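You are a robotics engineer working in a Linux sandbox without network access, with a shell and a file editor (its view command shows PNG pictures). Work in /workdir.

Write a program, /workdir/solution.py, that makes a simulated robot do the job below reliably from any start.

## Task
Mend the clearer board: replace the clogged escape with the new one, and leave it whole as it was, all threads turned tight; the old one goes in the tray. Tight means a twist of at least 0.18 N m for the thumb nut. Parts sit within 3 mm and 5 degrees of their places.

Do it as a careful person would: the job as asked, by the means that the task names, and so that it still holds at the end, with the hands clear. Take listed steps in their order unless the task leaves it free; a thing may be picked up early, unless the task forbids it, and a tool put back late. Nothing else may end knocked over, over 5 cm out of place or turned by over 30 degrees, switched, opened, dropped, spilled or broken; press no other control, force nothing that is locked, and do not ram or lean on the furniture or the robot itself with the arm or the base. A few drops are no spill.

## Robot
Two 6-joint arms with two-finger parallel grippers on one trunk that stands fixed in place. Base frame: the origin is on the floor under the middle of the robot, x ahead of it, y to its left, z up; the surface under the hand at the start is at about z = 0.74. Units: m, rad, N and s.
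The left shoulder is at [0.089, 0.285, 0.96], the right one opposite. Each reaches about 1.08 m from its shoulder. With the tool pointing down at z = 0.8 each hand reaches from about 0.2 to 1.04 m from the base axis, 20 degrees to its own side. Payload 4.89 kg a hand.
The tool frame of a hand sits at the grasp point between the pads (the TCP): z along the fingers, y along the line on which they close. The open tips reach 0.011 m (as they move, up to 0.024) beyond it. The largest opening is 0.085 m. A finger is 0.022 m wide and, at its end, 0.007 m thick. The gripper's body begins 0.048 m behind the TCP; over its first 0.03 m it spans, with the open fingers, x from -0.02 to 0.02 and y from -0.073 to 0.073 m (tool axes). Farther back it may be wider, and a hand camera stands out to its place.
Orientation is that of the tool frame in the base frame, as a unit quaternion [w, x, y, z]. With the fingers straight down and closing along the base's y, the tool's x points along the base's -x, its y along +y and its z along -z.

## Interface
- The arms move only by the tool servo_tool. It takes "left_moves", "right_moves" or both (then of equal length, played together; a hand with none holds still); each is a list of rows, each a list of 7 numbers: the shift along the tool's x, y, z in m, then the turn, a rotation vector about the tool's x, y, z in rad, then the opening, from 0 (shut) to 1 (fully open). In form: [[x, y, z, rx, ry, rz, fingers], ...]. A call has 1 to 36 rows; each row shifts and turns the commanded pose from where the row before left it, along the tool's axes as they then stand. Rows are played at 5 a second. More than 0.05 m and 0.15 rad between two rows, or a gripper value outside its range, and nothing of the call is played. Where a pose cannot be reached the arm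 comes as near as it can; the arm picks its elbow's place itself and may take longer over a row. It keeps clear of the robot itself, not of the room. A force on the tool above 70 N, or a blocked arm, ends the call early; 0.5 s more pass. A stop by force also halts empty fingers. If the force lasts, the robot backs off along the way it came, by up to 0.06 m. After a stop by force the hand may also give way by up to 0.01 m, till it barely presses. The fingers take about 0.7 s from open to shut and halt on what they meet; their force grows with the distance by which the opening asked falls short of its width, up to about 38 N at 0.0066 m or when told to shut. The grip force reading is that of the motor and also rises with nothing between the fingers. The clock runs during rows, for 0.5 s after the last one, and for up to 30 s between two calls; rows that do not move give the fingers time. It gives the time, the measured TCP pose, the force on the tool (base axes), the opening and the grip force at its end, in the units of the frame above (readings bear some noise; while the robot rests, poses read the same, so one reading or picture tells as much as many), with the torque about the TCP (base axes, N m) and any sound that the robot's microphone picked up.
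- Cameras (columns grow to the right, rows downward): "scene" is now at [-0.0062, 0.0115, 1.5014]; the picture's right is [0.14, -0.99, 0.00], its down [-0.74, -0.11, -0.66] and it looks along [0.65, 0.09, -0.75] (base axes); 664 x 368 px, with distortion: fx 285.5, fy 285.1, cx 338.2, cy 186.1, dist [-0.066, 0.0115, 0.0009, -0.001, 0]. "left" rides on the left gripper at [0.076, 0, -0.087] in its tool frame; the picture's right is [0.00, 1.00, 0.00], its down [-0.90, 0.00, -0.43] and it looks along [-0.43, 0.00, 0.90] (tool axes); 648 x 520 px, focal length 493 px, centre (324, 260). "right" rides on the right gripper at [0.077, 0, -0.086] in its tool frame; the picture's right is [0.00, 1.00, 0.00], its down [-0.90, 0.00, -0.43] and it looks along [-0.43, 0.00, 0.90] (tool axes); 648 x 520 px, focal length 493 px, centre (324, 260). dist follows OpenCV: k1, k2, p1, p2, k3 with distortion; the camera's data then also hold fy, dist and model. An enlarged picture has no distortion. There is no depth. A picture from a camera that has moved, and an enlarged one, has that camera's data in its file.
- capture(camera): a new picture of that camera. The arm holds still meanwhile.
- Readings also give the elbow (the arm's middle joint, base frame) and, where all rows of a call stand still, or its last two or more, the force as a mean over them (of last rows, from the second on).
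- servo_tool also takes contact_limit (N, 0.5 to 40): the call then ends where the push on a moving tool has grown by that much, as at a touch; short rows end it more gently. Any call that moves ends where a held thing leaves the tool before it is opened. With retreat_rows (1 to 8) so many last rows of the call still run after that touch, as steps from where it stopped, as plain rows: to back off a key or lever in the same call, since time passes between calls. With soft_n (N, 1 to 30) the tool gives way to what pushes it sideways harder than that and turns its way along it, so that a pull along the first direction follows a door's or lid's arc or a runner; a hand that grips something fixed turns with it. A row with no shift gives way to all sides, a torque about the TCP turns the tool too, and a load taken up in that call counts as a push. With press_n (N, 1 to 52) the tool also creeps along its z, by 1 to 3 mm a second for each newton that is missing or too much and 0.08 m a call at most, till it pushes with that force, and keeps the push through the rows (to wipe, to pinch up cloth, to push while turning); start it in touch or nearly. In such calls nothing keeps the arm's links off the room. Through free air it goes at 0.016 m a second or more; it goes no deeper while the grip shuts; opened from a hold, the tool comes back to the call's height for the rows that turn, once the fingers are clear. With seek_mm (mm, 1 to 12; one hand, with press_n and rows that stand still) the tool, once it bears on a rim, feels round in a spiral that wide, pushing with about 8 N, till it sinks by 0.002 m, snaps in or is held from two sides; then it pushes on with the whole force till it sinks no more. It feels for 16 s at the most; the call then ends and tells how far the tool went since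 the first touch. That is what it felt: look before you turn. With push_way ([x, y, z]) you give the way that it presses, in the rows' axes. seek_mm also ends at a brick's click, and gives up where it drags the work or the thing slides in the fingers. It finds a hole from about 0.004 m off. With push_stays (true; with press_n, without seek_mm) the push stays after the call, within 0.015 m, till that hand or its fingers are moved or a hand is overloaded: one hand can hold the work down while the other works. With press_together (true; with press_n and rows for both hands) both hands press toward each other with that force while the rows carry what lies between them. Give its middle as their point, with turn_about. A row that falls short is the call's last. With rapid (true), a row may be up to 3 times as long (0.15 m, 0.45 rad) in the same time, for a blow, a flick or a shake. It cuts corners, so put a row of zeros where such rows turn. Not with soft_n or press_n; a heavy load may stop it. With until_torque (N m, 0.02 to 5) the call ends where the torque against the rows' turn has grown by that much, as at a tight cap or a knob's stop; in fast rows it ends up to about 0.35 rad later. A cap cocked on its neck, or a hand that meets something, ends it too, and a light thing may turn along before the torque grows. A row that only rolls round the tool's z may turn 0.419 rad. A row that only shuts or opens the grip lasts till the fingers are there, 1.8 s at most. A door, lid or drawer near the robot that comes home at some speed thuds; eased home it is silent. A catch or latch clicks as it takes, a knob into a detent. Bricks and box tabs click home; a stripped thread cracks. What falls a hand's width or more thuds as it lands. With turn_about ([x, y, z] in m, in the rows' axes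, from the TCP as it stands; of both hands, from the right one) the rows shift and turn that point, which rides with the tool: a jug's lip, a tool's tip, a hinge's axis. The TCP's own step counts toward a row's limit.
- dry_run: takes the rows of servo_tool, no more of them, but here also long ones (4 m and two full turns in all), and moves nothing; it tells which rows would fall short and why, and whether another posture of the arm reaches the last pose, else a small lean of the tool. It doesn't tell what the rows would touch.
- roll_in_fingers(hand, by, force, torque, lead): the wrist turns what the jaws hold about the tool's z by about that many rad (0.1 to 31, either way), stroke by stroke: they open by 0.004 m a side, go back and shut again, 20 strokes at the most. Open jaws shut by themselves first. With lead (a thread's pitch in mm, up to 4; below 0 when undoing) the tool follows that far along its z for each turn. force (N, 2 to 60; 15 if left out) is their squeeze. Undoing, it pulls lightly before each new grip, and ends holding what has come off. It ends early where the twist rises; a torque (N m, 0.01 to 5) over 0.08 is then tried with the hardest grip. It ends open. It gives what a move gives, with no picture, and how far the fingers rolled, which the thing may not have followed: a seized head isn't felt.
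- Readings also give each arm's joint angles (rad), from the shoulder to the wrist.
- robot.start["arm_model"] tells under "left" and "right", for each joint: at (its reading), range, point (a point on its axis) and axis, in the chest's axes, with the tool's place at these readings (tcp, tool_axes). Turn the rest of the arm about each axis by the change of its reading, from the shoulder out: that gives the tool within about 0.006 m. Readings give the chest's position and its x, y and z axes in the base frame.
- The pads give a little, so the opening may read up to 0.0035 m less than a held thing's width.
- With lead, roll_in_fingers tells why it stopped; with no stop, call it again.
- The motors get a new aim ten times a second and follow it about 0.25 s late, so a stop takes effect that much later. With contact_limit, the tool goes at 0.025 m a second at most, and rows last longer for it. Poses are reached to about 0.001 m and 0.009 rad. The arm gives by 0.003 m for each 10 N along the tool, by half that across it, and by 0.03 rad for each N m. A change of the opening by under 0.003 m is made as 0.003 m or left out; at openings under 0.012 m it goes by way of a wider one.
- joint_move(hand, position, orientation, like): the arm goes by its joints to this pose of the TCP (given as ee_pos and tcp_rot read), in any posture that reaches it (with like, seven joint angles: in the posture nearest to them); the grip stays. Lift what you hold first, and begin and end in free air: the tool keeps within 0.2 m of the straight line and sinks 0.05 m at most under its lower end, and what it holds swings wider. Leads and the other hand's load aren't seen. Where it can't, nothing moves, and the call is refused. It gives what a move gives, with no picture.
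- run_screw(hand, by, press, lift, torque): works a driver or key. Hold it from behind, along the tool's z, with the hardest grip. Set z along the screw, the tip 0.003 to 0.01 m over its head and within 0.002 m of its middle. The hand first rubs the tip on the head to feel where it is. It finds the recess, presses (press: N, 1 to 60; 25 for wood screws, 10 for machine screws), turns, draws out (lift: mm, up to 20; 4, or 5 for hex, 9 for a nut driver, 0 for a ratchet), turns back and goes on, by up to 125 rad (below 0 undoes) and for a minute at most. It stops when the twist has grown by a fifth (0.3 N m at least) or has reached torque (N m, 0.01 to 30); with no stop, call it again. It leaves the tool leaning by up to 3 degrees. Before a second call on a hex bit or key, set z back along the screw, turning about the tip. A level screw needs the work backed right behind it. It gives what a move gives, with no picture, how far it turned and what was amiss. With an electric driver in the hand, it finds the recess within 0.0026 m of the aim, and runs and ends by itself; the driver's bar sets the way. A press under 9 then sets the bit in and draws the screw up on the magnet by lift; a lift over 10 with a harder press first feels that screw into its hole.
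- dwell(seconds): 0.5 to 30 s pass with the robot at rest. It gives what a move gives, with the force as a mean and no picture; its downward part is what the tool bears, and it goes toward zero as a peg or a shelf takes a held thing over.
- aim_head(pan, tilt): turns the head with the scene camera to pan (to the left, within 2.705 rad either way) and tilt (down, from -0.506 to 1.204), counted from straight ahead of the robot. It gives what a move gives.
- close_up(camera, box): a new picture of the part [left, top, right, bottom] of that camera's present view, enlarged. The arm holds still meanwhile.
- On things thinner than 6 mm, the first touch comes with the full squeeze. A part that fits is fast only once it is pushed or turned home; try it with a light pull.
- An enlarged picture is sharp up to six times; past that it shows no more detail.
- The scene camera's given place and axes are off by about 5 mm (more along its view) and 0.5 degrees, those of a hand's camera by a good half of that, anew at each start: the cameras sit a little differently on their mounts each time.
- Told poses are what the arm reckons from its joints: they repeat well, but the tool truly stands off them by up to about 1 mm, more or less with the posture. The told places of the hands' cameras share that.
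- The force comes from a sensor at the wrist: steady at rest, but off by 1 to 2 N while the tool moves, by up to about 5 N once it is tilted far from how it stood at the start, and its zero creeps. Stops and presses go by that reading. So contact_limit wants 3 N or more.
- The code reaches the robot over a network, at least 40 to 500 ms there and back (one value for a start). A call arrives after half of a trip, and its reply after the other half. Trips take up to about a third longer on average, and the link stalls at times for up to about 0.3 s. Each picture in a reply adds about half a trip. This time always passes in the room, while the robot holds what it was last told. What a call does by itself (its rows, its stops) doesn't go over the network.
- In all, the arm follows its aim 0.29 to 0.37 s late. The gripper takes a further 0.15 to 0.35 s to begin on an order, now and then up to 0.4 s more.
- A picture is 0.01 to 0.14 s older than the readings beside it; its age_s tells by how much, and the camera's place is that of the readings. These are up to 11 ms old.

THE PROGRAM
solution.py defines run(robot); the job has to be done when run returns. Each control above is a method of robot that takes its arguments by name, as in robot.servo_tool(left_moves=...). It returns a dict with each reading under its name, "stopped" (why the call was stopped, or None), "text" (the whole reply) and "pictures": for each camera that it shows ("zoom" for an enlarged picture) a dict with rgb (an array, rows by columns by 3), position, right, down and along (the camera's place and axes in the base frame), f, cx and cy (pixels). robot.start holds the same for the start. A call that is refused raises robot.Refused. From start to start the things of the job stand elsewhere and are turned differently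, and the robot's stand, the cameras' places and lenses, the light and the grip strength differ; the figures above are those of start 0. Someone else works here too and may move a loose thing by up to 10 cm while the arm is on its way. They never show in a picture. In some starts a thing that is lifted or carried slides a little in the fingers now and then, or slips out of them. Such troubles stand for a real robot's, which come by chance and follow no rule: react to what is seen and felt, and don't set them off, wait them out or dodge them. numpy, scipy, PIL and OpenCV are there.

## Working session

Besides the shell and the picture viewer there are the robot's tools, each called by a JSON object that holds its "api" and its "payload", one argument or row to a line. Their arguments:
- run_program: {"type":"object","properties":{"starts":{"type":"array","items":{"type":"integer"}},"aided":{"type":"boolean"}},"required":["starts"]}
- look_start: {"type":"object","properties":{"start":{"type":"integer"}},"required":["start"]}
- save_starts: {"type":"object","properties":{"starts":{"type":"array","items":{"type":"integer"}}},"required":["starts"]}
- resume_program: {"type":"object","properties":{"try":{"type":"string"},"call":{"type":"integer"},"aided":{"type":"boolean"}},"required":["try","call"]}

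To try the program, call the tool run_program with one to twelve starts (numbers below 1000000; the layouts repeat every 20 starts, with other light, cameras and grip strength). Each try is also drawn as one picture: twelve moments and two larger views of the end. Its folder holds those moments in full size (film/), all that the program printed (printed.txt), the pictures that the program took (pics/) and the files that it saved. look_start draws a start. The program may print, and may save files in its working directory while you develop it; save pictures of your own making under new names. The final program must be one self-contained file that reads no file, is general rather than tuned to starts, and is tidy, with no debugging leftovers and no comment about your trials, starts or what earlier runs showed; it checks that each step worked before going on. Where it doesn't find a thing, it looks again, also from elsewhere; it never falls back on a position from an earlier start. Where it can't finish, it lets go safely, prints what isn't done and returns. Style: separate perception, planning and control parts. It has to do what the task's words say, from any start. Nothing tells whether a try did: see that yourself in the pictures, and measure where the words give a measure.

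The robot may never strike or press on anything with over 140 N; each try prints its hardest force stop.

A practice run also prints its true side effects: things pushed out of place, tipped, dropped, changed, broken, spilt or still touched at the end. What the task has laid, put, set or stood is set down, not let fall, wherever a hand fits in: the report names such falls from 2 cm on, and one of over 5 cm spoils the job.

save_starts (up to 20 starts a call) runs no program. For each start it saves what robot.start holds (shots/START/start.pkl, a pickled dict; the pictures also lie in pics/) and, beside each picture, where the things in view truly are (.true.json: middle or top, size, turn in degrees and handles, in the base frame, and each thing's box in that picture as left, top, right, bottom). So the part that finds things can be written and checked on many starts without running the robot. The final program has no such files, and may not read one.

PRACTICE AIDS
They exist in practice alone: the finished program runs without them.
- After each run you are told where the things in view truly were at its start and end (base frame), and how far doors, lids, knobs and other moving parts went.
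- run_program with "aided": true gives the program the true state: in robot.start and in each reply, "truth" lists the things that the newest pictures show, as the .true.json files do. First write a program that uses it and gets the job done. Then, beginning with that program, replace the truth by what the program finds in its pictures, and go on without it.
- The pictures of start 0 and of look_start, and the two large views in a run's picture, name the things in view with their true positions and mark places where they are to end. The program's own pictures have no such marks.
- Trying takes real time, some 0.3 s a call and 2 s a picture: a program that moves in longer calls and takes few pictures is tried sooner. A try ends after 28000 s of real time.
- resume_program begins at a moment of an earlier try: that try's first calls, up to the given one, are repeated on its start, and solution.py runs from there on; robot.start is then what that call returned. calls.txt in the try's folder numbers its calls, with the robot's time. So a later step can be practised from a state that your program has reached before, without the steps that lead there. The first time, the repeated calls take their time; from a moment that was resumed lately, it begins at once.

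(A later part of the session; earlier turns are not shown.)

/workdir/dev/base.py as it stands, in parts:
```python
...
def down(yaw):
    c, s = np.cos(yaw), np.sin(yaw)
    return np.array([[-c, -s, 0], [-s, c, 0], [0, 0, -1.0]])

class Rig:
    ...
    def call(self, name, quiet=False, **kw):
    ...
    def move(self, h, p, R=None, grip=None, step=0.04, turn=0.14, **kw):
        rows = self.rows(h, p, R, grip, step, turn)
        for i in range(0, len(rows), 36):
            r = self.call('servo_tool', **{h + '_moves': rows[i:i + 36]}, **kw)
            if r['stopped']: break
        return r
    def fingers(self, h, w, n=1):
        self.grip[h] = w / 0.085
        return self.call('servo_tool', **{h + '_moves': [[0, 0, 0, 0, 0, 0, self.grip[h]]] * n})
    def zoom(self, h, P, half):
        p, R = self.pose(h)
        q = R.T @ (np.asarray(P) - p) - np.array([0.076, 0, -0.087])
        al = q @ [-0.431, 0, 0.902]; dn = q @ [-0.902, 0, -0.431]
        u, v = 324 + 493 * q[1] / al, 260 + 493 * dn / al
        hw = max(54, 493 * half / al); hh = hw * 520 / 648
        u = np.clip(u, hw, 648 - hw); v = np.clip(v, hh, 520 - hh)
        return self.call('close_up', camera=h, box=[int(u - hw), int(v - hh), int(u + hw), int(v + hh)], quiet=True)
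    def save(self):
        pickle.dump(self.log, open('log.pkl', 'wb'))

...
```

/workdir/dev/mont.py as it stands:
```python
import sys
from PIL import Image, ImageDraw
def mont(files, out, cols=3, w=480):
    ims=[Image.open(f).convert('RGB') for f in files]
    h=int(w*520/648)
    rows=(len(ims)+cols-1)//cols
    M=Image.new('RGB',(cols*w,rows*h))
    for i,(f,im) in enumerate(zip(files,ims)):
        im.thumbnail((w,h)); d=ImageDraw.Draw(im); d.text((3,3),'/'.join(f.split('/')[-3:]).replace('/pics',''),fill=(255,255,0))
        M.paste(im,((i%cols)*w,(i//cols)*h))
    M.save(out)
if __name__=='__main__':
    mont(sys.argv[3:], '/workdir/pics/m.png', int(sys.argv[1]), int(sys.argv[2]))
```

View /workdir/pics/m.png

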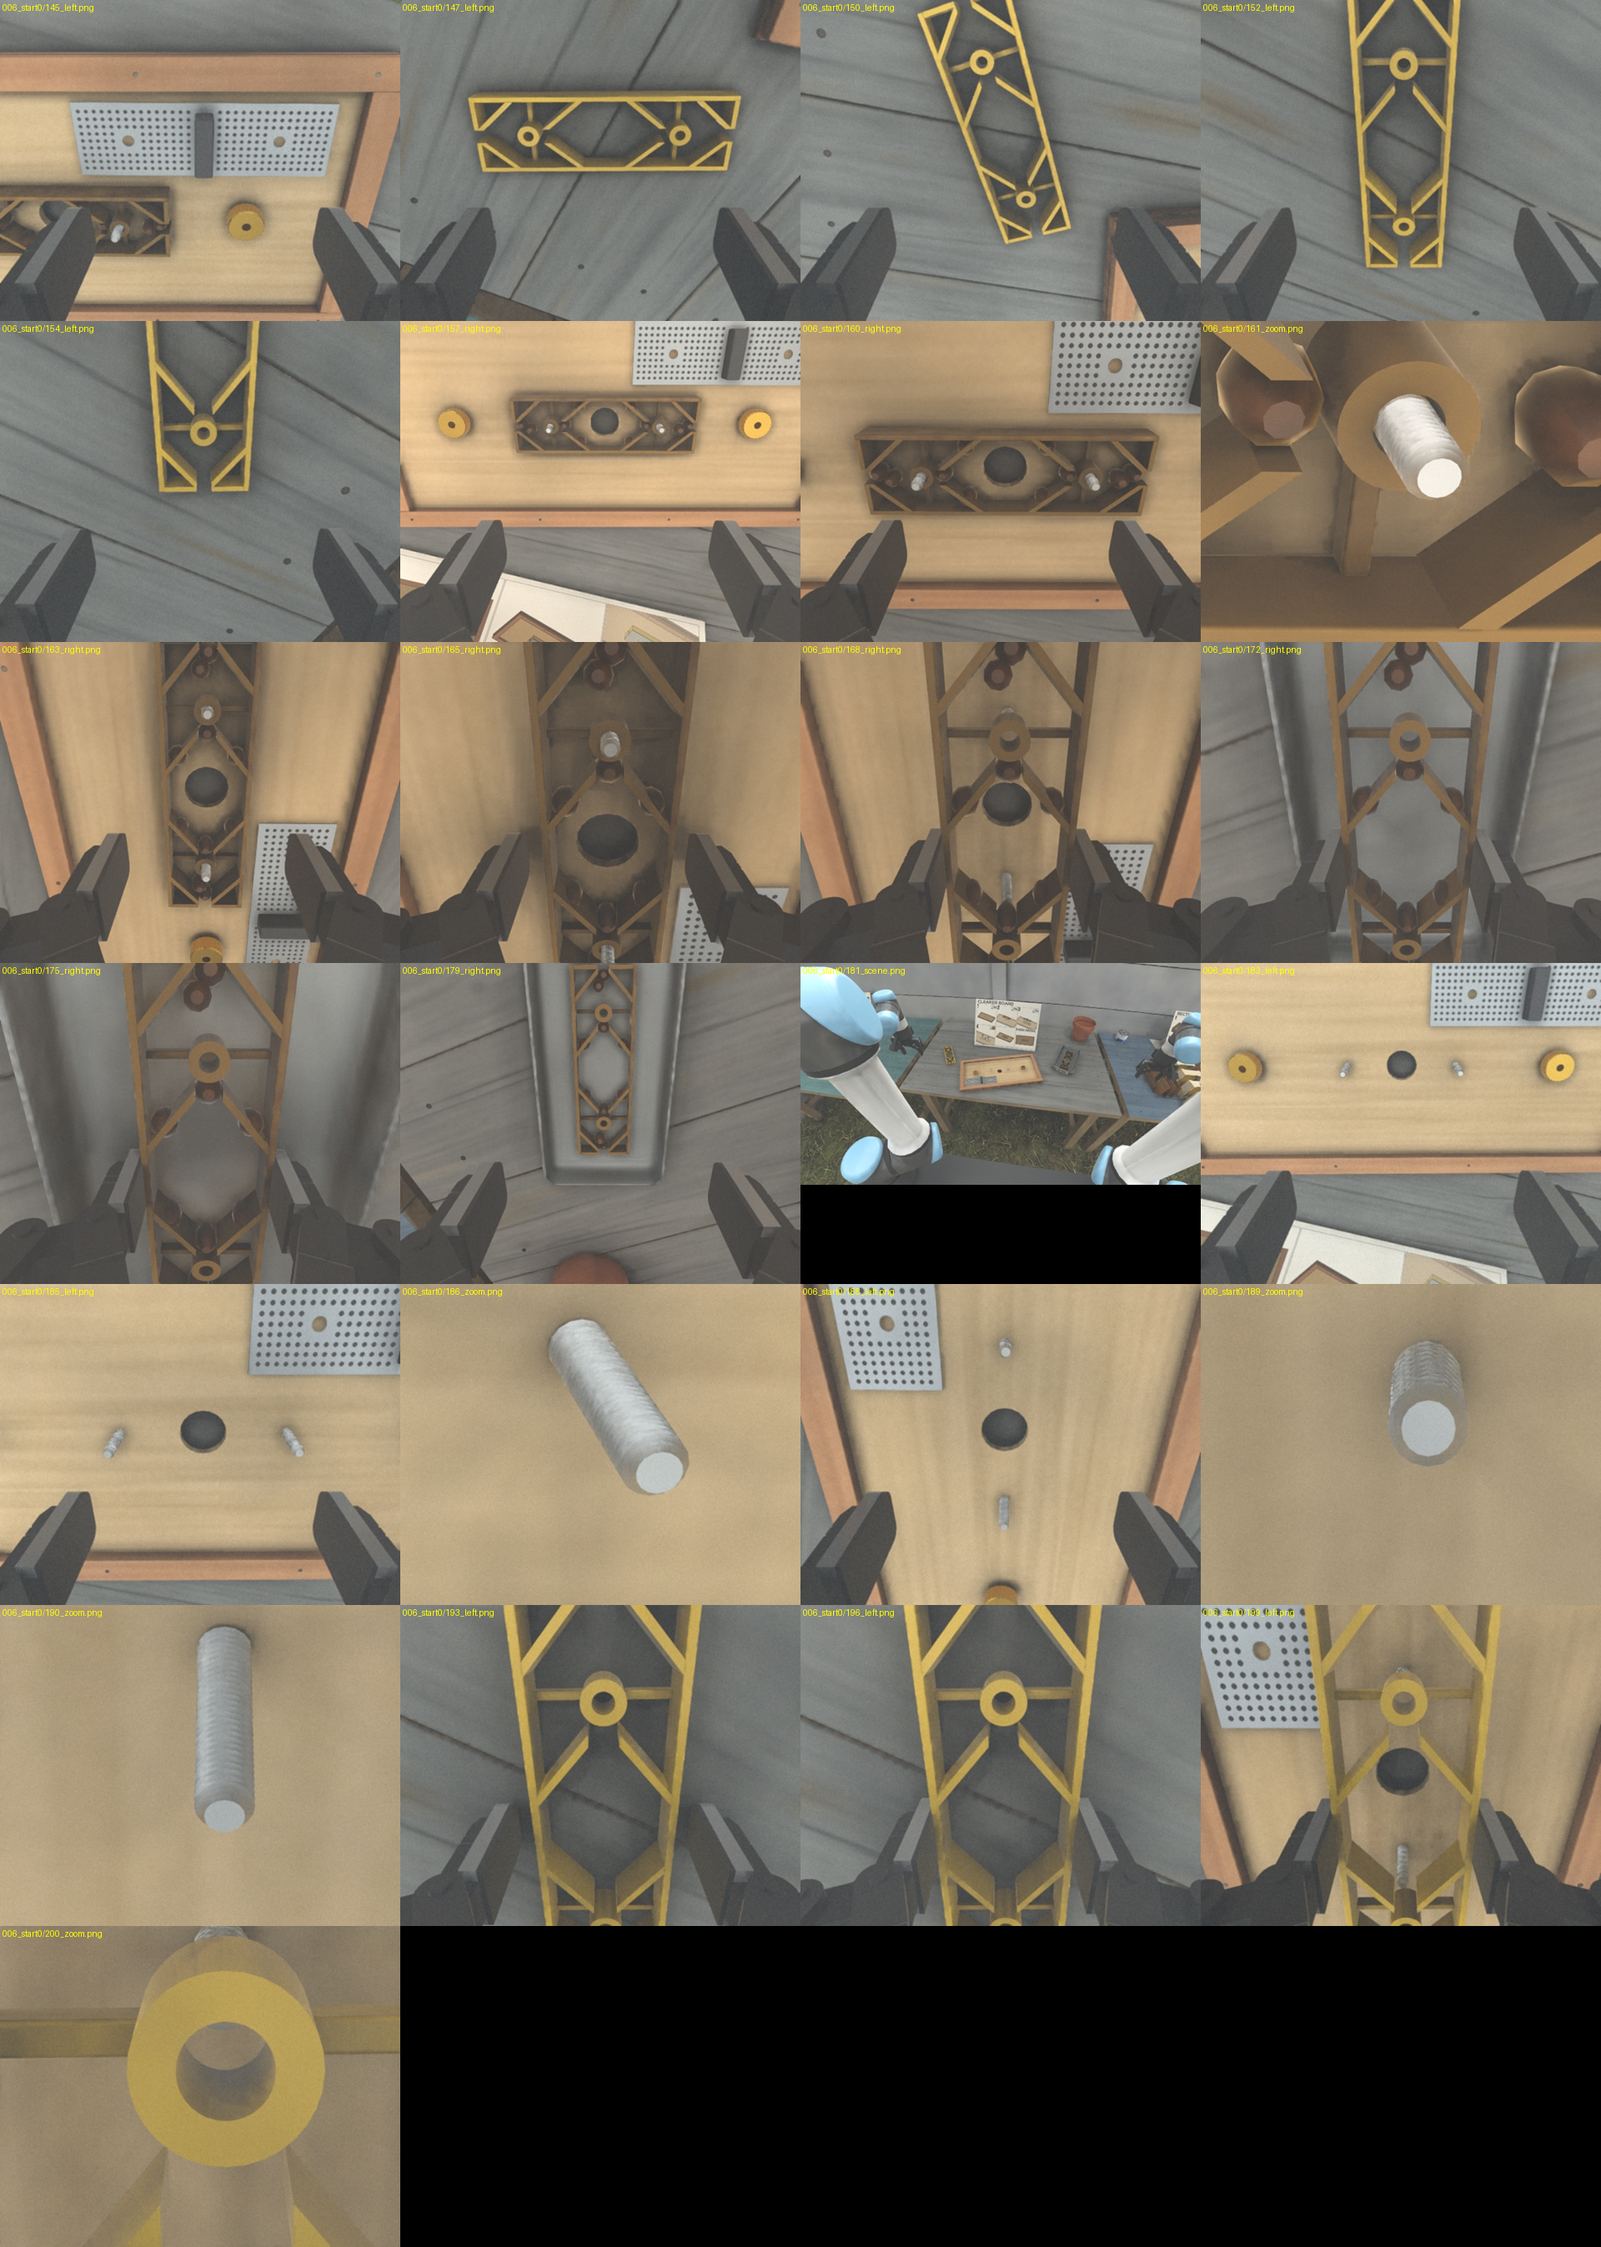

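```bash
cd /workdir/dev; tail -4 ../runs/006_start0/calls.txt; cat > e5.py <<'EOF'
def run(robot):
    g = Rig(robot)
    h = 'left'
    g.grip[h] = 0.047 / 0.085
    yaw = np.radians(16.7)
    c = np.array([0.672, 0.1373, 0.0])
    ex = np.array([np.cos(yaw), np.sin(yaw), 0]); ey = np.array([-np.sin(yaw), np.cos(yaw), 0]); ez = np.array([0, 0, 1.0])
    def at(x, y, z): return c + x * ex + y * ey + z * ez
    def cap(h): g.call('capture', camera=h)
    def roll(a, lead, w, step=0.41, **kw):
        n = int(np.ceil(abs(a) / step))
        g.grip[h] = w / 0.085
        return g.call('servo_tool', left_moves=[[0, 0, lead * a / n / 2 / np.pi, 0, 0, a / n, w / 0.085]] * n, **kw)
    g.move(h, at(0.0005, 0, 0.809), down(yaw - np.pi / 2))
    g.move(h, at(0.0005, 0, 0.770), down(yaw - np.pi / 2), step=0.002, contact_limit=4); cap(h)
    g.fingers(h, 0.066)
    g.move(h, at(0, 0, 0.84), None)
    g.move(h, at(0, 0, 0.84), down(yaw)); cap(h)
    g.zoom(h, at(0, 0.05, 0.775), 0.015)
    g.move(h, [0.5818, 0.2251, 0.83], down(0.287), grip=0.35)
    g.move(h, [0.5818, 0.2251, 0.781], down(0.287))
    g.fingers(h, 0.0)
    g.move(h, [0.5818, 0.2251, 0.82], down(0.287))
    g.move(h, at(0, 0, 0.82), down(yaw)); cap(h)
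    g.move(h, at(0, 0, 0.79), down(yaw), step=0.002, contact_limit=4); cap(h)
    g.fingers(h, 0.03)
    g.move(h, at(0, 0, 0.84), down(yaw), grip=0.5)
    g.move(h, [0.6308, 0.2712, 0.83], down(yaw))
    g.move(h, [0.6308, 0.2712, 0.781], down(yaw)); cap(h)
    g.fingers(h, 0.02); cap(h)
    g.move(h, [0.6308, 0.2712, 0.82], down(yaw))
    g.move(h, at(0, 0.05, 0.82), down(yaw)); cap(h)
    roll(g.last['left_joint angles'][-1] - 2.8, 0, 0.02)
    g.move(h, at(0, 0.05, 0.815), None)
    g.move(h, at(0, 0.05, 0.80), None, step=0.002, contact_limit=3); cap(h)
    roll(5.6, 0.001, 0.02, press_n=4, until_torque=0.1)
    r = g.call('servo_tool', left_moves=[[0, 0, -0.001, 0, 0, 0, g.grip[h]]] * 3 + [[0, 0, 0, 0, 0, 0, g.grip[h]]] * 2)
    g.call('servo_tool', left_moves=[[0, 0, 0.003, 0, 0, 0, g.grip[h]]])
    for k in range(9):
        g.fingers(h, 0.036)
        roll(g.last['left_joint angles'][-1] - 2.8, 0, 0.036)
        g.fingers(h, 0.02)
        r = roll(5.6, 0.001, 0.02, until_torque=0.08)
        if r['stopped']:
            print(r['text'])
            break
    cap(h)
    g.save()
EOF
cat base.py e5.py > ../solution.py
```

```text
164 388.3 s servo_tool
165 391.9 s servo_tool
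166 392.2 s capture
167 392.7 s close_up
```

{"api": "resume_program", "payload": {
  "try": "006_start0",
  "call": 165,
  "aided": true
}}

```text
start 0: the program ran to its end; ended at 504 s after 54 calls; force stops 0; side effects: cb nut0 is still touched; picture: runs/007_start0/film.png
truly, at the start (base frame, m): clearer board middle [0.672, 0.137, 0.761], turned -74.0 degrees; new escape middle [0.768, 0.486, 0.748], turned 28.0 degrees; perforated cover middle [0.672, 0.137, 0.778], turned -74.0 degrees; thumb nut middle [0.659, 0.185, 0.78], turned -74.0 degrees; thumb nut middle [0.685, 0.089, 0.78], turned -74.0 degrees; clogged escape middle [0.672, 0.137, 0.762], turned -74.0 degrees; tray top [0.83, -0.271, 0.744], turned -110.0 degrees; tray middle [0.83, -0.271, 0.756], turned -110.0 degrees
truly, at the end (base frame, m): clearer board middle [0.671, 0.137, 0.761], turned -73.0 degrees; new escape middle [0.671, 0.138, 0.762], turned -73.0 degrees; perforated cover middle [0.672, 0.138, 0.778], turned -73.0 degrees; thumb nut middle [0.656, 0.185, 0.781], turned 159.0 degrees; thumb nut middle [0.71, 0.002, 0.762], turned -116.0 degrees; clogged escape middle [0.83, -0.271, 0.752], turned 160.0 degrees; tray top [0.83, -0.271, 0.744], turned -110.0 degrees; separator middle [0.725, -0.761, 0.792], turned 0.0 degrees; leaflet middle [0.996, 0.142, 0.873], turned -91.0 degrees; separator middle [0.725, -0.796, 0.792], turned 0.0 degrees; separator middle [0.725, -0.829, 0.792], turned 0.0 degrees; comb section middle [0.569, -0.942, 0.794], turned -92.0 degrees; comb section middle [0.651, -0.942, 0.794], turned -87.0 degrees; tray middle [0.83, -0.271, 0.756], turned -110.0 degrees
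472.4 left [0.6569, 0.1856, 0.798] yaw 2.642 F [0.3, 0.2, -0.1] T [-0.02, 0.05, 0.01] w 0.0364 0.2 j7 2.806 stop:  []
44 servo_tool t 474.9 left [0.6569, 0.1856, 0.7981] yaw 2.640 F [0.8, 0.1, -0.1] T [0.02, 0.1, 0.01] w 0.0256 22.2 j7 2.805 stop:  []
45 servo_tool t 480.7 left [0.6568, 0.1856, 0.7972] yaw -2.961 F [0.5, 0.0, -0.2] T [0.02, 0.06, 0.03] w 0.0256 22.2 j7 -2.798 stop:  []
46 servo_tool t 482.3 left [0.6568, 0.1856, 0.7972] yaw -2.963 F [0.8, -0.4, 0.0] T [0.05, 0.11, 0.01] w 0.0364 0.0 j7 -2.801 stop:  []
47 servo_tool t 486.1 left [0.6571, 0.1856, 0.7971] yaw 2.640 F [0.8, -0.3, -0.3] T [0.06, 0.12, 0.02] w 0.0364 0.0 j7 2.803 stop:  []
48 servo_tool t 488.5 left [0.6571, 0.1855, 0.7972] yaw 2.636 F [0.8, 0.4, 0.1] T [-0.02, 0.1, 0.02] w 0.0256 22.2 j7 2.801 stop:  []
49 servo_tool t 494.3 left [0.657, 0.1858, 0.7962] yaw -2.967 F [0.6, -0.2, 2.1] T [0.09, 0.09, 0.05] w 0.0256 22.0 j7 -2.803 stop:  []
50 servo_tool t 495.9 left [0.657, 0.1856, 0.795] yaw -2.967 F [0.4, -0.7, 0.3] T [0.1, 0.04, 0.03] w 0.0356 0.0 j7 -2.805 stop:  []
51 servo_tool t 499.6 left [0.6568, 0.1855, 0.7951] yaw 2.646 F [0.5, 0.0, -0.7] T [0.02, 0.05, 0.02] w 0.0356 0.1 j7 2.81 stop:  []
52 servo_tool t 501.9 left [0.657, 0.1851, 0.7962] yaw 2.642 F [-0.2, -0.6, 2.2] T [0.09, 0.03, 0.02] w 0.0256 22.8 j7 2.806 stop:  []
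53 servo_tool t 503.3 left [0.6569, 0.185, 0.7962] yaw 2.081 F [1.0, 0.0, -0.2] T [-0.01, 0.08, 0.04] w 0.0256 22.1 j7 2.244 stop: stopped in row 3 (left hand): the torque grew by the amount asked; the commanded pose is now the measured one []
time_s: 503.3
left_ee_pos: [0.6569, 0.185, 0.7962]
left_tcp_rot: [0.001, 0.863, -0.506, 0.001]
left_ft_force: [1.0, 0.0, -0.2]
left_ft_torque: [-0.01, 0.08, 0.04]
left_grip_width: 0.0256
left_grasp_force: 22.1
left_joint angles: [0.164, 0.609, 0.0, 1.723, 2.334, 1.571, 2.244]
left_elbow: [0.2988, 0.373, 1.309]
right_ee_pos: [0.5502, -0.5498, 0.951]
right_tcp_rot: [0.0, 0.0, 1.0, 0.001]
right_ft_force: [-0.9, -0.2, -0.1]
right_ft_torque: [0.0, -0.15, 0.01]
right_grip_width: 0.0853
right_grasp_force: 0.1
right_joint angles: [-0.527, 0.108, 0.0, 1.967, 2.075, 1.569, -0.527]
right_elbow: [0.1028, -0.4371, 1.383]
left joints allow a turn about the tool's z of: [5.236, -0.698]
chest position: [0.0001, -0.0001, 0.96]
chest axes: [[1.0, 0.0, 0.0], [0.0, 1.0, 0.0], [0.0, 0.0, 1.0]]
head pan, tilt: [0.143, 0.848]
stopped in row 3 (left hand): the torque grew by the amount asked; the commanded pose is now the measured one
```

```bash
cd /workdir; d=$(ls -d runs/* | tail -1); cut -c1-260 $d/printed.txt | head -70;  python3 dev/mont.py 4 400 $(ls $d/pics/*.png)
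```

```text
1 servo_tool t 393.0 left [0.6728, 0.1381, 0.8091] yaw -1.275 F [0.1, -0.3, -0.7] T [0.08, 0.0, 0.03] w 0.052 21.7 j7 -1.045 stop:  []
2 servo_tool t 395.1 left [0.6728, 0.1374, 0.8023] yaw -1.280 F [-0.1, -0.1, -0.9] T [0.01, -0.01, 0.0] w 0.052 22.4 j7 -1.047 stop: stopped in row 6 (left hand): the force on the tool changed by as much as was asked; the commanded pose now li []
4 servo_tool t 397.2 left [0.6728, 0.1374, 0.8026] yaw -1.280 F [0.0, 0.1, -0.9] T [0.0, -0.03, 0.02] w 0.066 0.1 j7 -1.047 stop:  []
5 servo_tool t 398.4 left [0.6719, 0.1377, 0.8404] yaw -1.280 F [0.3, 0.0, -0.4] T [0.04, 0.03, 0.0] w 0.066 0.0 j7 -1.047 stop:  []
6 servo_tool t 401.8 left [0.6718, 0.1375, 0.8404] yaw 0.295 F [0.4, -0.3, -1.0] T [0.06, 0.05, 0.02] w 0.066 0.1 j7 0.527 stop:  []
9 servo_tool t 404.5 left [0.5818, 0.2261, 0.8301] yaw 0.285 F [-0.3, -0.2, -0.1] T [0.06, -0.07, 0.03] w 0.03 0.0 j7 0.4 stop:  []
10 servo_tool t 405.9 left [0.5818, 0.2245, 0.781] yaw 0.285 F [0.1, -0.2, -0.1] T [0.05, 0.0, 0.02] w 0.03 0.0 j7 0.4 stop:  []
11 servo_tool t 407.5 left [0.5821, 0.225, 0.7816] yaw 0.285 F [0.1, 0.1, 0.4] T [-0.02, -0.02, 0.02] w 0.012 37.7 j7 0.4 stop:  []
12 servo_tool t 408.7 left [0.581, 0.2249, 0.8195] yaw 0.285 F [0.1, -0.4, -1.4] T [0.09, 0.0, 0.03] w 0.012 37.6 j7 0.4 stop:  []
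13 servo_tool t 410.4 left [0.6729, 0.1373, 0.8194] yaw 0.295 F [0.2, -0.1, -1.1] T [0.02, 0.03, 0.02] w 0.012 37.5 j7 0.529 stop:  []
15 servo_tool t 414.5 left [0.672, 0.1367, 0.7977] yaw 0.295 F [0.0, -0.4, 1.4] T [0.07, -0.08, 0.04] w 0.012 37.6 j7 0.527 stop: stopped in row 14 (left hand): the force on the tool changed by as much as was asked; the commanded pose now l []
17 servo_tool t 416.6 left [0.6719, 0.1368, 0.7977] yaw 0.295 F [0.0, -0.6, 0.1] T [0.11, -0.01, 0.03] w 0.03 0.0 j7 0.527 stop:  []
18 servo_tool t 418.6 left [0.6716, 0.1373, 0.8402] yaw 0.287 F [0.0, -0.1, 0.0] T [0.04, -0.01, 0.01] w 0.0428 0.1 j7 0.52 stop:  []
19 servo_tool t 420.6 left [0.631, 0.2716, 0.8305] yaw 0.287 F [-0.2, -0.7, 0.1] T [0.11, -0.03, 0.03] w 0.0428 0.0 j7 0.311 stop:  []
20 servo_tool t 421.9 left [0.6305, 0.2705, 0.7807] yaw 0.295 F [0.3, 0.2, -0.2] T [-0.01, 0.06, 0.04] w 0.0428 0.1 j7 0.321 stop:  []
22 servo_tool t 424.9 left [0.6303, 0.2706, 0.7806] yaw 0.295 F [0.5, -0.1, -0.3] T [0.01, 0.08, 0.03] w 0.026 22.2 j7 0.321 stop:  []
24 servo_tool t 426.5 left [0.6308, 0.2715, 0.8204] yaw 0.295 F [0.3, -0.2, -0.7] T [0.03, 0.03, 0.0] w 0.026 22.2 j7 0.319 stop:  []
25 servo_tool t 428.3 left [0.658, 0.1849, 0.8198] yaw 0.295 F [-0.3, 0.3, -0.8] T [-0.03, -0.03, 0.01] w 0.026 21.9 j7 0.459 stop:  []
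27 servo_tool t 431.1 left [0.658, 0.185, 0.82] yaw 2.626 F [0.5, 0.5, -0.8] T [-0.06, 0.06, 0.03] w 0.026 21.6 j7 2.789 stop:  []
28 servo_tool t 432.2 left [0.6581, 0.1848, 0.8144] yaw 2.628 F [0.2, 0.4, -0.3] T [-0.04, -0.01, 0.03] w 0.026 22.4 j7 2.793 stop:  []
29 servo_tool t 434.4 left [0.6576, 0.1856, 0.8076] yaw 2.626 F [0.9, -0.5, 0.0] T [0.01, -0.02, 0.03] w 0.026 21.7 j7 2.791 stop: stopped in row 7 (left hand): the force on the tool changed by as much as was asked; the commanded pose now li []
31 servo_tool t 440.5 left [0.6577, 0.186, 0.8026] yaw -2.971 F [2.5, -0.1, 3.4] T [0.0, 0.02, 0.04] w 0.0256 21.9 j7 -2.808 stop:  []
32 servo_tool t 442.5 left [0.657, 0.186, 0.8028] yaw -2.969 F [0.0, -0.1, -6.3] T [0.01, 0.0, 0.04] w 0.0256 21.7 j7 -2.805 stop:  []
33 servo_tool t 443.6 left [0.6573, 0.1861, 0.8027] yaw -2.969 F [-0.5, 0.1, 1.4] T [0.02, 0.08, 0.05] w 0.0256 22.4 j7 -2.805 stop:  []
34 servo_tool t 445.2 left [0.6571, 0.1858, 0.8005] yaw -2.969 F [0.9, -0.2, 0.3] T [0.02, 0.12, 0.03] w 0.0369 0.1 j7 -2.805 stop:  []
35 servo_tool t 449.0 left [0.657, 0.1857, 0.8004] yaw 2.636 F [0.5, 0.0, -0.3] T [0.01, 0.08, 0.03] w 0.0369 0.0 j7 2.798 stop:  []
36 servo_tool t 451.4 left [0.6569, 0.1857, 0.8005] yaw 2.634 F [0.5, 0.0, 0.0] T [0.02, 0.06, 0.03] w 0.026 22.6 j7 2.796 stop:  []
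37 servo_tool t 455.2 left [0.6572, 0.1859, 0.7995] yaw -2.965 F [1.1, 0.0, -0.4] T [-0.01, 0.12, 0.06] w 0.026 22.0 j7 -2.803 stop:  []
38 servo_tool t 456.8 left [0.6571, 0.1859, 0.7995] yaw -2.965 F [0.9, 0.2, -0.4] T [-0.02, 0.13, 0.03] w 0.0356 0.1 j7 -2.803 stop:  []
39 servo_tool t 460.6 left [0.657, 0.1857, 0.7995] yaw 2.640 F [0.0, 0.0, -0.7] T [0.02, 0.0, 0.02] w 0.0356 0.1 j7 2.803 stop:  []
40 servo_tool t 462.1 left [0.657, 0.1857, 0.7996] yaw 2.636 F [0.2, -0.4, -0.4] T [0.09, 0.01, 0.02] w 0.0252 22.6 j7 2.801 stop:  []
41 servo_tool t 467.1 left [0.6571, 0.1858, 0.7989] yaw -2.965 F [0.3, -0.1, 2.8] T [0.0, 0.01, 0.05] w 0.0252 22.0 j7 -2.801 stop:  []
42 servo_tool t 468.7 left [0.6571, 0.1857, 0.798] yaw -2.961 F [-0.2, -0.3, -0.3] T [0.03, -0.04, 0.03] w 0.0364 0.1 j7 -2.8 stop:  []
43 servo_tool t 472.4 left [0.6569, 0.1856, 0.798] yaw 2.642 F [0.3, 0.2, -0.1] T [-0.02, 0.05, 0.01] w 0.0364 0.2 j7 2.806 stop:  []
44 servo_tool t 474.9 left [0.6569, 0.1856, 0.7981] yaw 2.640 F [0.8, 0.1, -0.1] T [0.02, 0.1, 0.01] w 0.0256 22.2 j7 2.805 stop:  []
45 servo_tool t 480.7 left [0.6568, 0.1856, 0.7972] yaw -2.961 F [0.5, 0.0, -0.2] T [0.02, 0.06, 0.03] w 0.0256 22.2 j7 -2.798 stop:  []
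46 servo_tool t 482.3 left [0.6568, 0.1856, 0.7972] yaw -2.963 F [0.8, -0.4, 0.0] T [0.05, 0.11, 0.01] w 0.0364 0.0 j7 -2.801 stop:  []
47 servo_tool t 486.1 left [0.6571, 0.1856, 0.7971] yaw 2.640 F [0.8, -0.3, -0.3] T [0.06, 0.12, 0.02] w 0.0364 0.0 j7 2.803 stop:  []
48 servo_tool t 488.5 left [0.6571, 0.1855, 0.7972] yaw 2.636 F [0.8, 0.4, 0.1] T [-0.02, 0.1, 0.02] w 0.0256 22.2 j7 2.801 stop:  []
49 servo_tool t 494.3 left [0.657, 0.1858, 0.7962] yaw -2.967 F [0.6, -0.2, 2.1] T [0.09, 0.09, 0.05] w 0.0256 22.0 j7 -2.803 stop:  []
50 servo_tool t 495.9 left [0.657, 0.1856, 0.795] yaw -2.967 F [0.4, -0.7, 0.3] T [0.1, 0.04, 0.03] w 0.0356 0.0 j7 -2.805 stop:  []
51 servo_tool t 499.6 left [0.6568, 0.1855, 0.7951] yaw 2.646 F [0.5, 0.0, -0.7] T [0.02, 0.05, 0.02] w 0.0356 0.1 j7 2.81 stop:  []
52 servo_tool t 501.9 left [0.657, 0.1851, 0.7962] yaw 2.642 F [-0.2, -0.6, 2.2] T [0.09, 0.03, 0.02] w 0.0256 22.8 j7 2.806 stop:  []
53 servo_tool t 503.3 left [0.6569, 0.185, 0.7962] yaw 2.081 F [1.0, 0.0, -0.2] T [-0.01, 0.08, 0.04] w 0.0256 22.1 j7 2.244 stop: stopped in row 3 (left hand): the torque grew by the amount asked; the commanded pose is now the measured one []
time_s: 503.3
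left_ee_pos: [0.6569, 0.185, 0.7962]
left_tcp_rot: [0.001, 0.863, -0.506, 0.001]
left_ft_force: [1.0, 0.0, -0.2]
left_ft_torque: [-0.01, 0.08, 0.04]
left_grip_width: 0.0256
left_grasp_force: 22.1
left_joint angles: [0.164, 0.609, 0.0, 1.723, 2.334, 1.571, 2.244]
left_elbow: [0.2988, 0.373, 1.309]
right_ee_pos: [0.5502, -0.5498, 0.951]
right_tcp_rot: [0.0, 0.0, 1.0, 0.001]
right_ft_force: [-0.9, -0.2, -0.1]
right_ft_torque: [0.0, -0.15, 0.01]
right_grip_width: 0.0853
right_grasp_force: 0.1
right_joint angles: [-0.527, 0.108, 0.0, 1.967, 2.075, 1.569, -0.527]
right_elbow: [0.1028, -0.4371, 1.383]
left joints allow a turn about the tool's z of: [5.236, -0.698]
chest position: [0.0001, -0.0001, 0.96]
chest axes: [[1.0, 0.0, 0.0], [0.0, 1.0, 0.0], [0.0, 0.0, 1.0]]
head pan, tilt: [0.143, 0.848]
stopped in row 3 (left hand): the torque grew by the amount asked; the commanded pose is now the measured one
```

View /workdir/pics/m.png

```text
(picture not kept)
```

```bash
cd /workdir/dev; tail -3 ../runs/007_start0/calls.txt; cat > e6.py <<'EOF'
def run(robot):
    g = Rig(robot)
    h = 'left'
    g.grip[h] = 0.02 / 0.085
    def cap(h): g.call('capture', camera=h)
    def roll(a, lead, w, step=0.41, still=0, **kw):
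        n = int(np.ceil(abs(a) / step))
        g.grip[h] = w / 0.085
        return g.call('servo_tool', left_moves=[[0, 0, lead * a / n / 2 / np.pi, 0, 0, a / n, w / 0.085]] * n + [[0, 0, 0, 0, 0, 0, w / 0.085]] * still, **kw)
    r = roll(4.8, 0.001, 0.02, step=0.2, until_torque=0.1)
    if not r['stopped']:
        g.fingers(h, 0.036)
        roll(g.last['left_joint angles'][-1] - 2.8, 0, 0.036)
        g.fingers(h, 0.02)
        r = roll(4.8, 0.001, 0.02, step=0.2, until_torque=0.1)
    g.fingers(h, 0.036)
    roll(g.last['left_joint angles'][-1] - 2.8, 0, 0.036)
    g.fingers(h, 0.0)
    cap(h)
    for k in range(16):
        roll(0.06, 0, 0.0)
    cap(h)
    g.save()
EOF
cat base.py e6.py > ../solution.py
```

```text
217 501.9 s servo_tool
218 503.3 s servo_tool
219 503.6 s capture
```

{"api": "resume_program", "payload": {
  "try": "007_start0",
  "call": 218,
  "aided": true
}}

```text
start 0: the program ran to its end; ended at 555 s after 26 calls; force stops 0; side effects: cb cover is still touched; cb nut0 is still touched; picture: runs/008_start0/film.png
truly, at the start (base frame, m): clearer board middle [0.672, 0.137, 0.761], turned -74.0 degrees; new escape middle [0.768, 0.486, 0.748], turned 28.0 degrees; perforated cover middle [0.672, 0.137, 0.778], turned -74.0 degrees; thumb nut middle [0.659, 0.185, 0.78], turned -74.0 degrees; thumb nut middle [0.685, 0.089, 0.78], turned -74.0 degrees; clogged escape middle [0.672, 0.137, 0.762], turned -74.0 degrees; tray top [0.83, -0.271, 0.744], turned -110.0 degrees; tray middle [0.83, -0.271, 0.756], turned -110.0 degrees
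truly, at the end (base frame, m): clearer board middle [0.671, 0.138, 0.761], turned -73.0 degrees; new escape middle [0.671, 0.137, 0.762], turned -74.0 degrees; perforated cover middle [0.67, 0.137, 0.778], turned -74.0 degrees; thumb nut middle [0.656, 0.185, 0.78], turned -62.0 degrees; thumb nut middle [0.71, 0.002, 0.762], turned -117.0 degrees; clogged escape middle [0.83, -0.271, 0.752], turned 160.0 degrees; tray top [0.83, -0.271, 0.744], turned -110.0 degrees; separator middle [0.725, -0.761, 0.792], turned 0.0 degrees; leaflet middle [0.996, 0.142, 0.873], turned -91.0 degrees; separator middle [0.725, -0.796, 0.792], turned 0.0 degrees; separator middle [0.725, -0.829, 0.792], turned 0.0 degrees; comb section middle [0.569, -0.942, 0.794], turned -92.0 degrees; comb section middle [0.651, -0.942, 0.794], turned -87.0 degrees; tray middle [0.83, -0.271, 0.756], turned -110.0 degrees
 F [0.3, 0.3, 0.0] T [-0.04, 0.03, 0.03] w 0.0364 0.1 j7 -1.738 stop:  []
7 servo_tool t 533.1 left [0.6565, 0.1854, 0.7961] yaw 2.642 F [0.3, -0.1, 0.1] T [0.01, 0.05, 0.02] w 0.0364 0.1 j7 2.806 stop:  []
8 servo_tool t 534.7 left [0.6565, 0.1854, 0.7961] yaw 2.642 F [0.2, -0.1, 0.3] T [0.03, 0.01, 0.03] w 0.0256 37.9 j7 2.805 stop:  []
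10 servo_tool t 536.4 left [0.6565, 0.1854, 0.7961] yaw 2.578 F [0.6, 0.7, 0.0] T [-0.09, 0.05, 0.04] w 0.0256 37.3 j7 2.742 stop:  []
11 servo_tool t 537.6 left [0.6565, 0.1854, 0.7961] yaw 2.520 F [0.4, 0.2, -0.6] T [0.0, 0.03, 0.04] w 0.0256 38.1 j7 2.684 stop:  []
12 servo_tool t 538.7 left [0.6565, 0.1854, 0.7961] yaw 2.463 F [-0.1, 0.4, -0.1] T [-0.04, -0.05, 0.05] w 0.0256 37.5 j7 2.627 stop:  []
13 servo_tool t 539.9 left [0.6565, 0.1854, 0.7961] yaw 2.403 F [0.5, -0.4, -0.3] T [0.09, 0.04, 0.04] w 0.0256 37.9 j7 2.566 stop:  []
14 servo_tool t 541.1 left [0.6565, 0.1854, 0.7961] yaw 2.340 F [-0.2, -0.6, 0.0] T [0.11, -0.07, 0.05] w 0.0256 37.7 j7 2.503 stop:  []
15 servo_tool t 542.3 left [0.6565, 0.1855, 0.7961] yaw 2.283 F [0.6, 0.0, 0.1] T [0.0, 0.05, 0.06] w 0.0256 37.6 j7 2.447 stop:  []
16 servo_tool t 543.4 left [0.6565, 0.1855, 0.7961] yaw 2.220 F [1.9, 0.2, 0.0] T [0.07, 0.19, 0.07] w 0.0256 37.3 j7 2.384 stop:  []
17 servo_tool t 544.6 left [0.6565, 0.1855, 0.796] yaw 2.165 F [0.7, -0.2, 0.1] T [-0.08, 0.2, 0.04] w 0.0256 37.7 j7 2.327 stop:  []
18 servo_tool t 545.8 left [0.6565, 0.1855, 0.796] yaw 2.103 F [-1.6, -0.2, 1.1] T [0.09, -0.1, 0.11] w 0.0256 38.1 j7 2.265 stop:  []
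19 servo_tool t 547.0 left [0.6564, 0.1855, 0.796] yaw 2.042 F [1.1, -0.4, -0.2] T [0.08, -0.15, 0.12] w 0.0256 37.2 j7 2.206 stop:  []
20 servo_tool t 548.1 left [0.6563, 0.1855, 0.796] yaw 1.982 F [1.7, 0.2, 0.3] T [-0.04, 0.18, 0.13] w 0.0256 38.1 j7 2.145 stop:  []
21 servo_tool t 549.3 left [0.6563, 0.1855, 0.796] yaw 1.926 F [1.4, 0.0, -0.4] T [-0.05, -0.16, 0.17] w 0.0256 37.5 j7 2.089 stop:  []
22 servo_tool t 550.5 left [0.6563, 0.1855, 0.796] yaw 1.866 F [0.4, -0.2, -0.1] T [0.07, 0.3, 0.13] w 0.0256 37.8 j7 2.03 stop:  []
23 servo_tool t 551.7 left [0.6562, 0.1855, 0.796] yaw 1.806 F [0.3, 0.4, -0.4] T [-0.06, -0.23, 0.18] w 0.0256 38.4 j7 1.97 stop:  []
24 servo_tool t 552.9 left [0.6566, 0.1856, 0.796] yaw 1.745 F [1.1, 0.2, -0.1] T [-0.05, -0.11, 0.2] w 0.0256 38.3 j7 1.909 stop:  []
25 servo_tool t 554.0 left [0.6565, 0.1857, 0.796] yaw 1.687 F [-1.2, 0.1, 1.1] T [0.02, 0.07, 0.22] w 0.0256 37.8 j7 1.848 stop:  []
```

```bash
cd /workdir; d=$(ls -d runs/* | tail -1); cut -c1-200 $d/printed.txt | head -12
```

```text
1 servo_tool t 511.9 left [0.6568, 0.1854, 0.796] yaw -2.692 F [0.5, 0.2, 0.1] T [-0.04, 0.04, 0.07] w 0.0252 22.0 j7 -2.527 stop:  []
2 servo_tool t 513.5 left [0.6568, 0.1854, 0.796] yaw -2.694 F [0.1, -0.2, -0.2] T [0.04, 0.0, 0.03] w 0.0364 0.0 j7 -2.529 stop:  []
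3 servo_tool t 517.0 left [0.6567, 0.1853, 0.7961] yaw 2.638 F [0.7, -0.7, -0.6] T [0.11, 0.09, 0.01] w 0.0364 0.1 j7 2.801 stop:  []
4 servo_tool t 519.3 left [0.6566, 0.1853, 0.7961] yaw 2.638 F [0.6, -0.3, -0.8] T [0.06, 0.06, 0.02] w 0.0256 22.5 j7 2.801 stop:  []
5 servo_tool t 528.2 left [0.6566, 0.1855, 0.7961] yaw -1.905 F [0.3, -0.2, 0.4] T [0.04, -0.01, 0.0] w 0.0252 20.8 j7 -1.74 stop: stopped in row 24 (left hand): the torque grew by the amount asked; t
6 servo_tool t 529.8 left [0.6566, 0.1855, 0.7961] yaw -1.900 F [0.3, 0.3, 0.0] T [-0.04, 0.03, 0.03] w 0.0364 0.1 j7 -1.738 stop:  []
7 servo_tool t 533.1 left [0.6565, 0.1854, 0.7961] yaw 2.642 F [0.3, -0.1, 0.1] T [0.01, 0.05, 0.02] w 0.0364 0.1 j7 2.806 stop:  []
8 servo_tool t 534.7 left [0.6565, 0.1854, 0.7961] yaw 2.642 F [0.2, -0.1, 0.3] T [0.03, 0.01, 0.03] w 0.0256 37.9 j7 2.805 stop:  []
10 servo_tool t 536.4 left [0.6565, 0.1854, 0.7961] yaw 2.578 F [0.6, 0.7, 0.0] T [-0.09, 0.05, 0.04] w 0.0256 37.3 j7 2.742 stop:  []
11 servo_tool t 537.6 left [0.6565, 0.1854, 0.7961] yaw 2.520 F [0.4, 0.2, -0.6] T [0.0, 0.03, 0.04] w 0.0256 38.1 j7 2.684 stop:  []
12 servo_tool t 538.7 left [0.6565, 0.1854, 0.7961] yaw 2.463 F [-0.1, 0.4, -0.1] T [-0.04, -0.05, 0.05] w 0.0256 37.5 j7 2.627 stop:  []
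13 servo_tool t 539.9 left [0.6565, 0.1854, 0.7961] yaw 2.403 F [0.5, -0.4, -0.3] T [0.09, 0.04, 0.04] w 0.0256 37.9 j7 2.566 stop:  []
```

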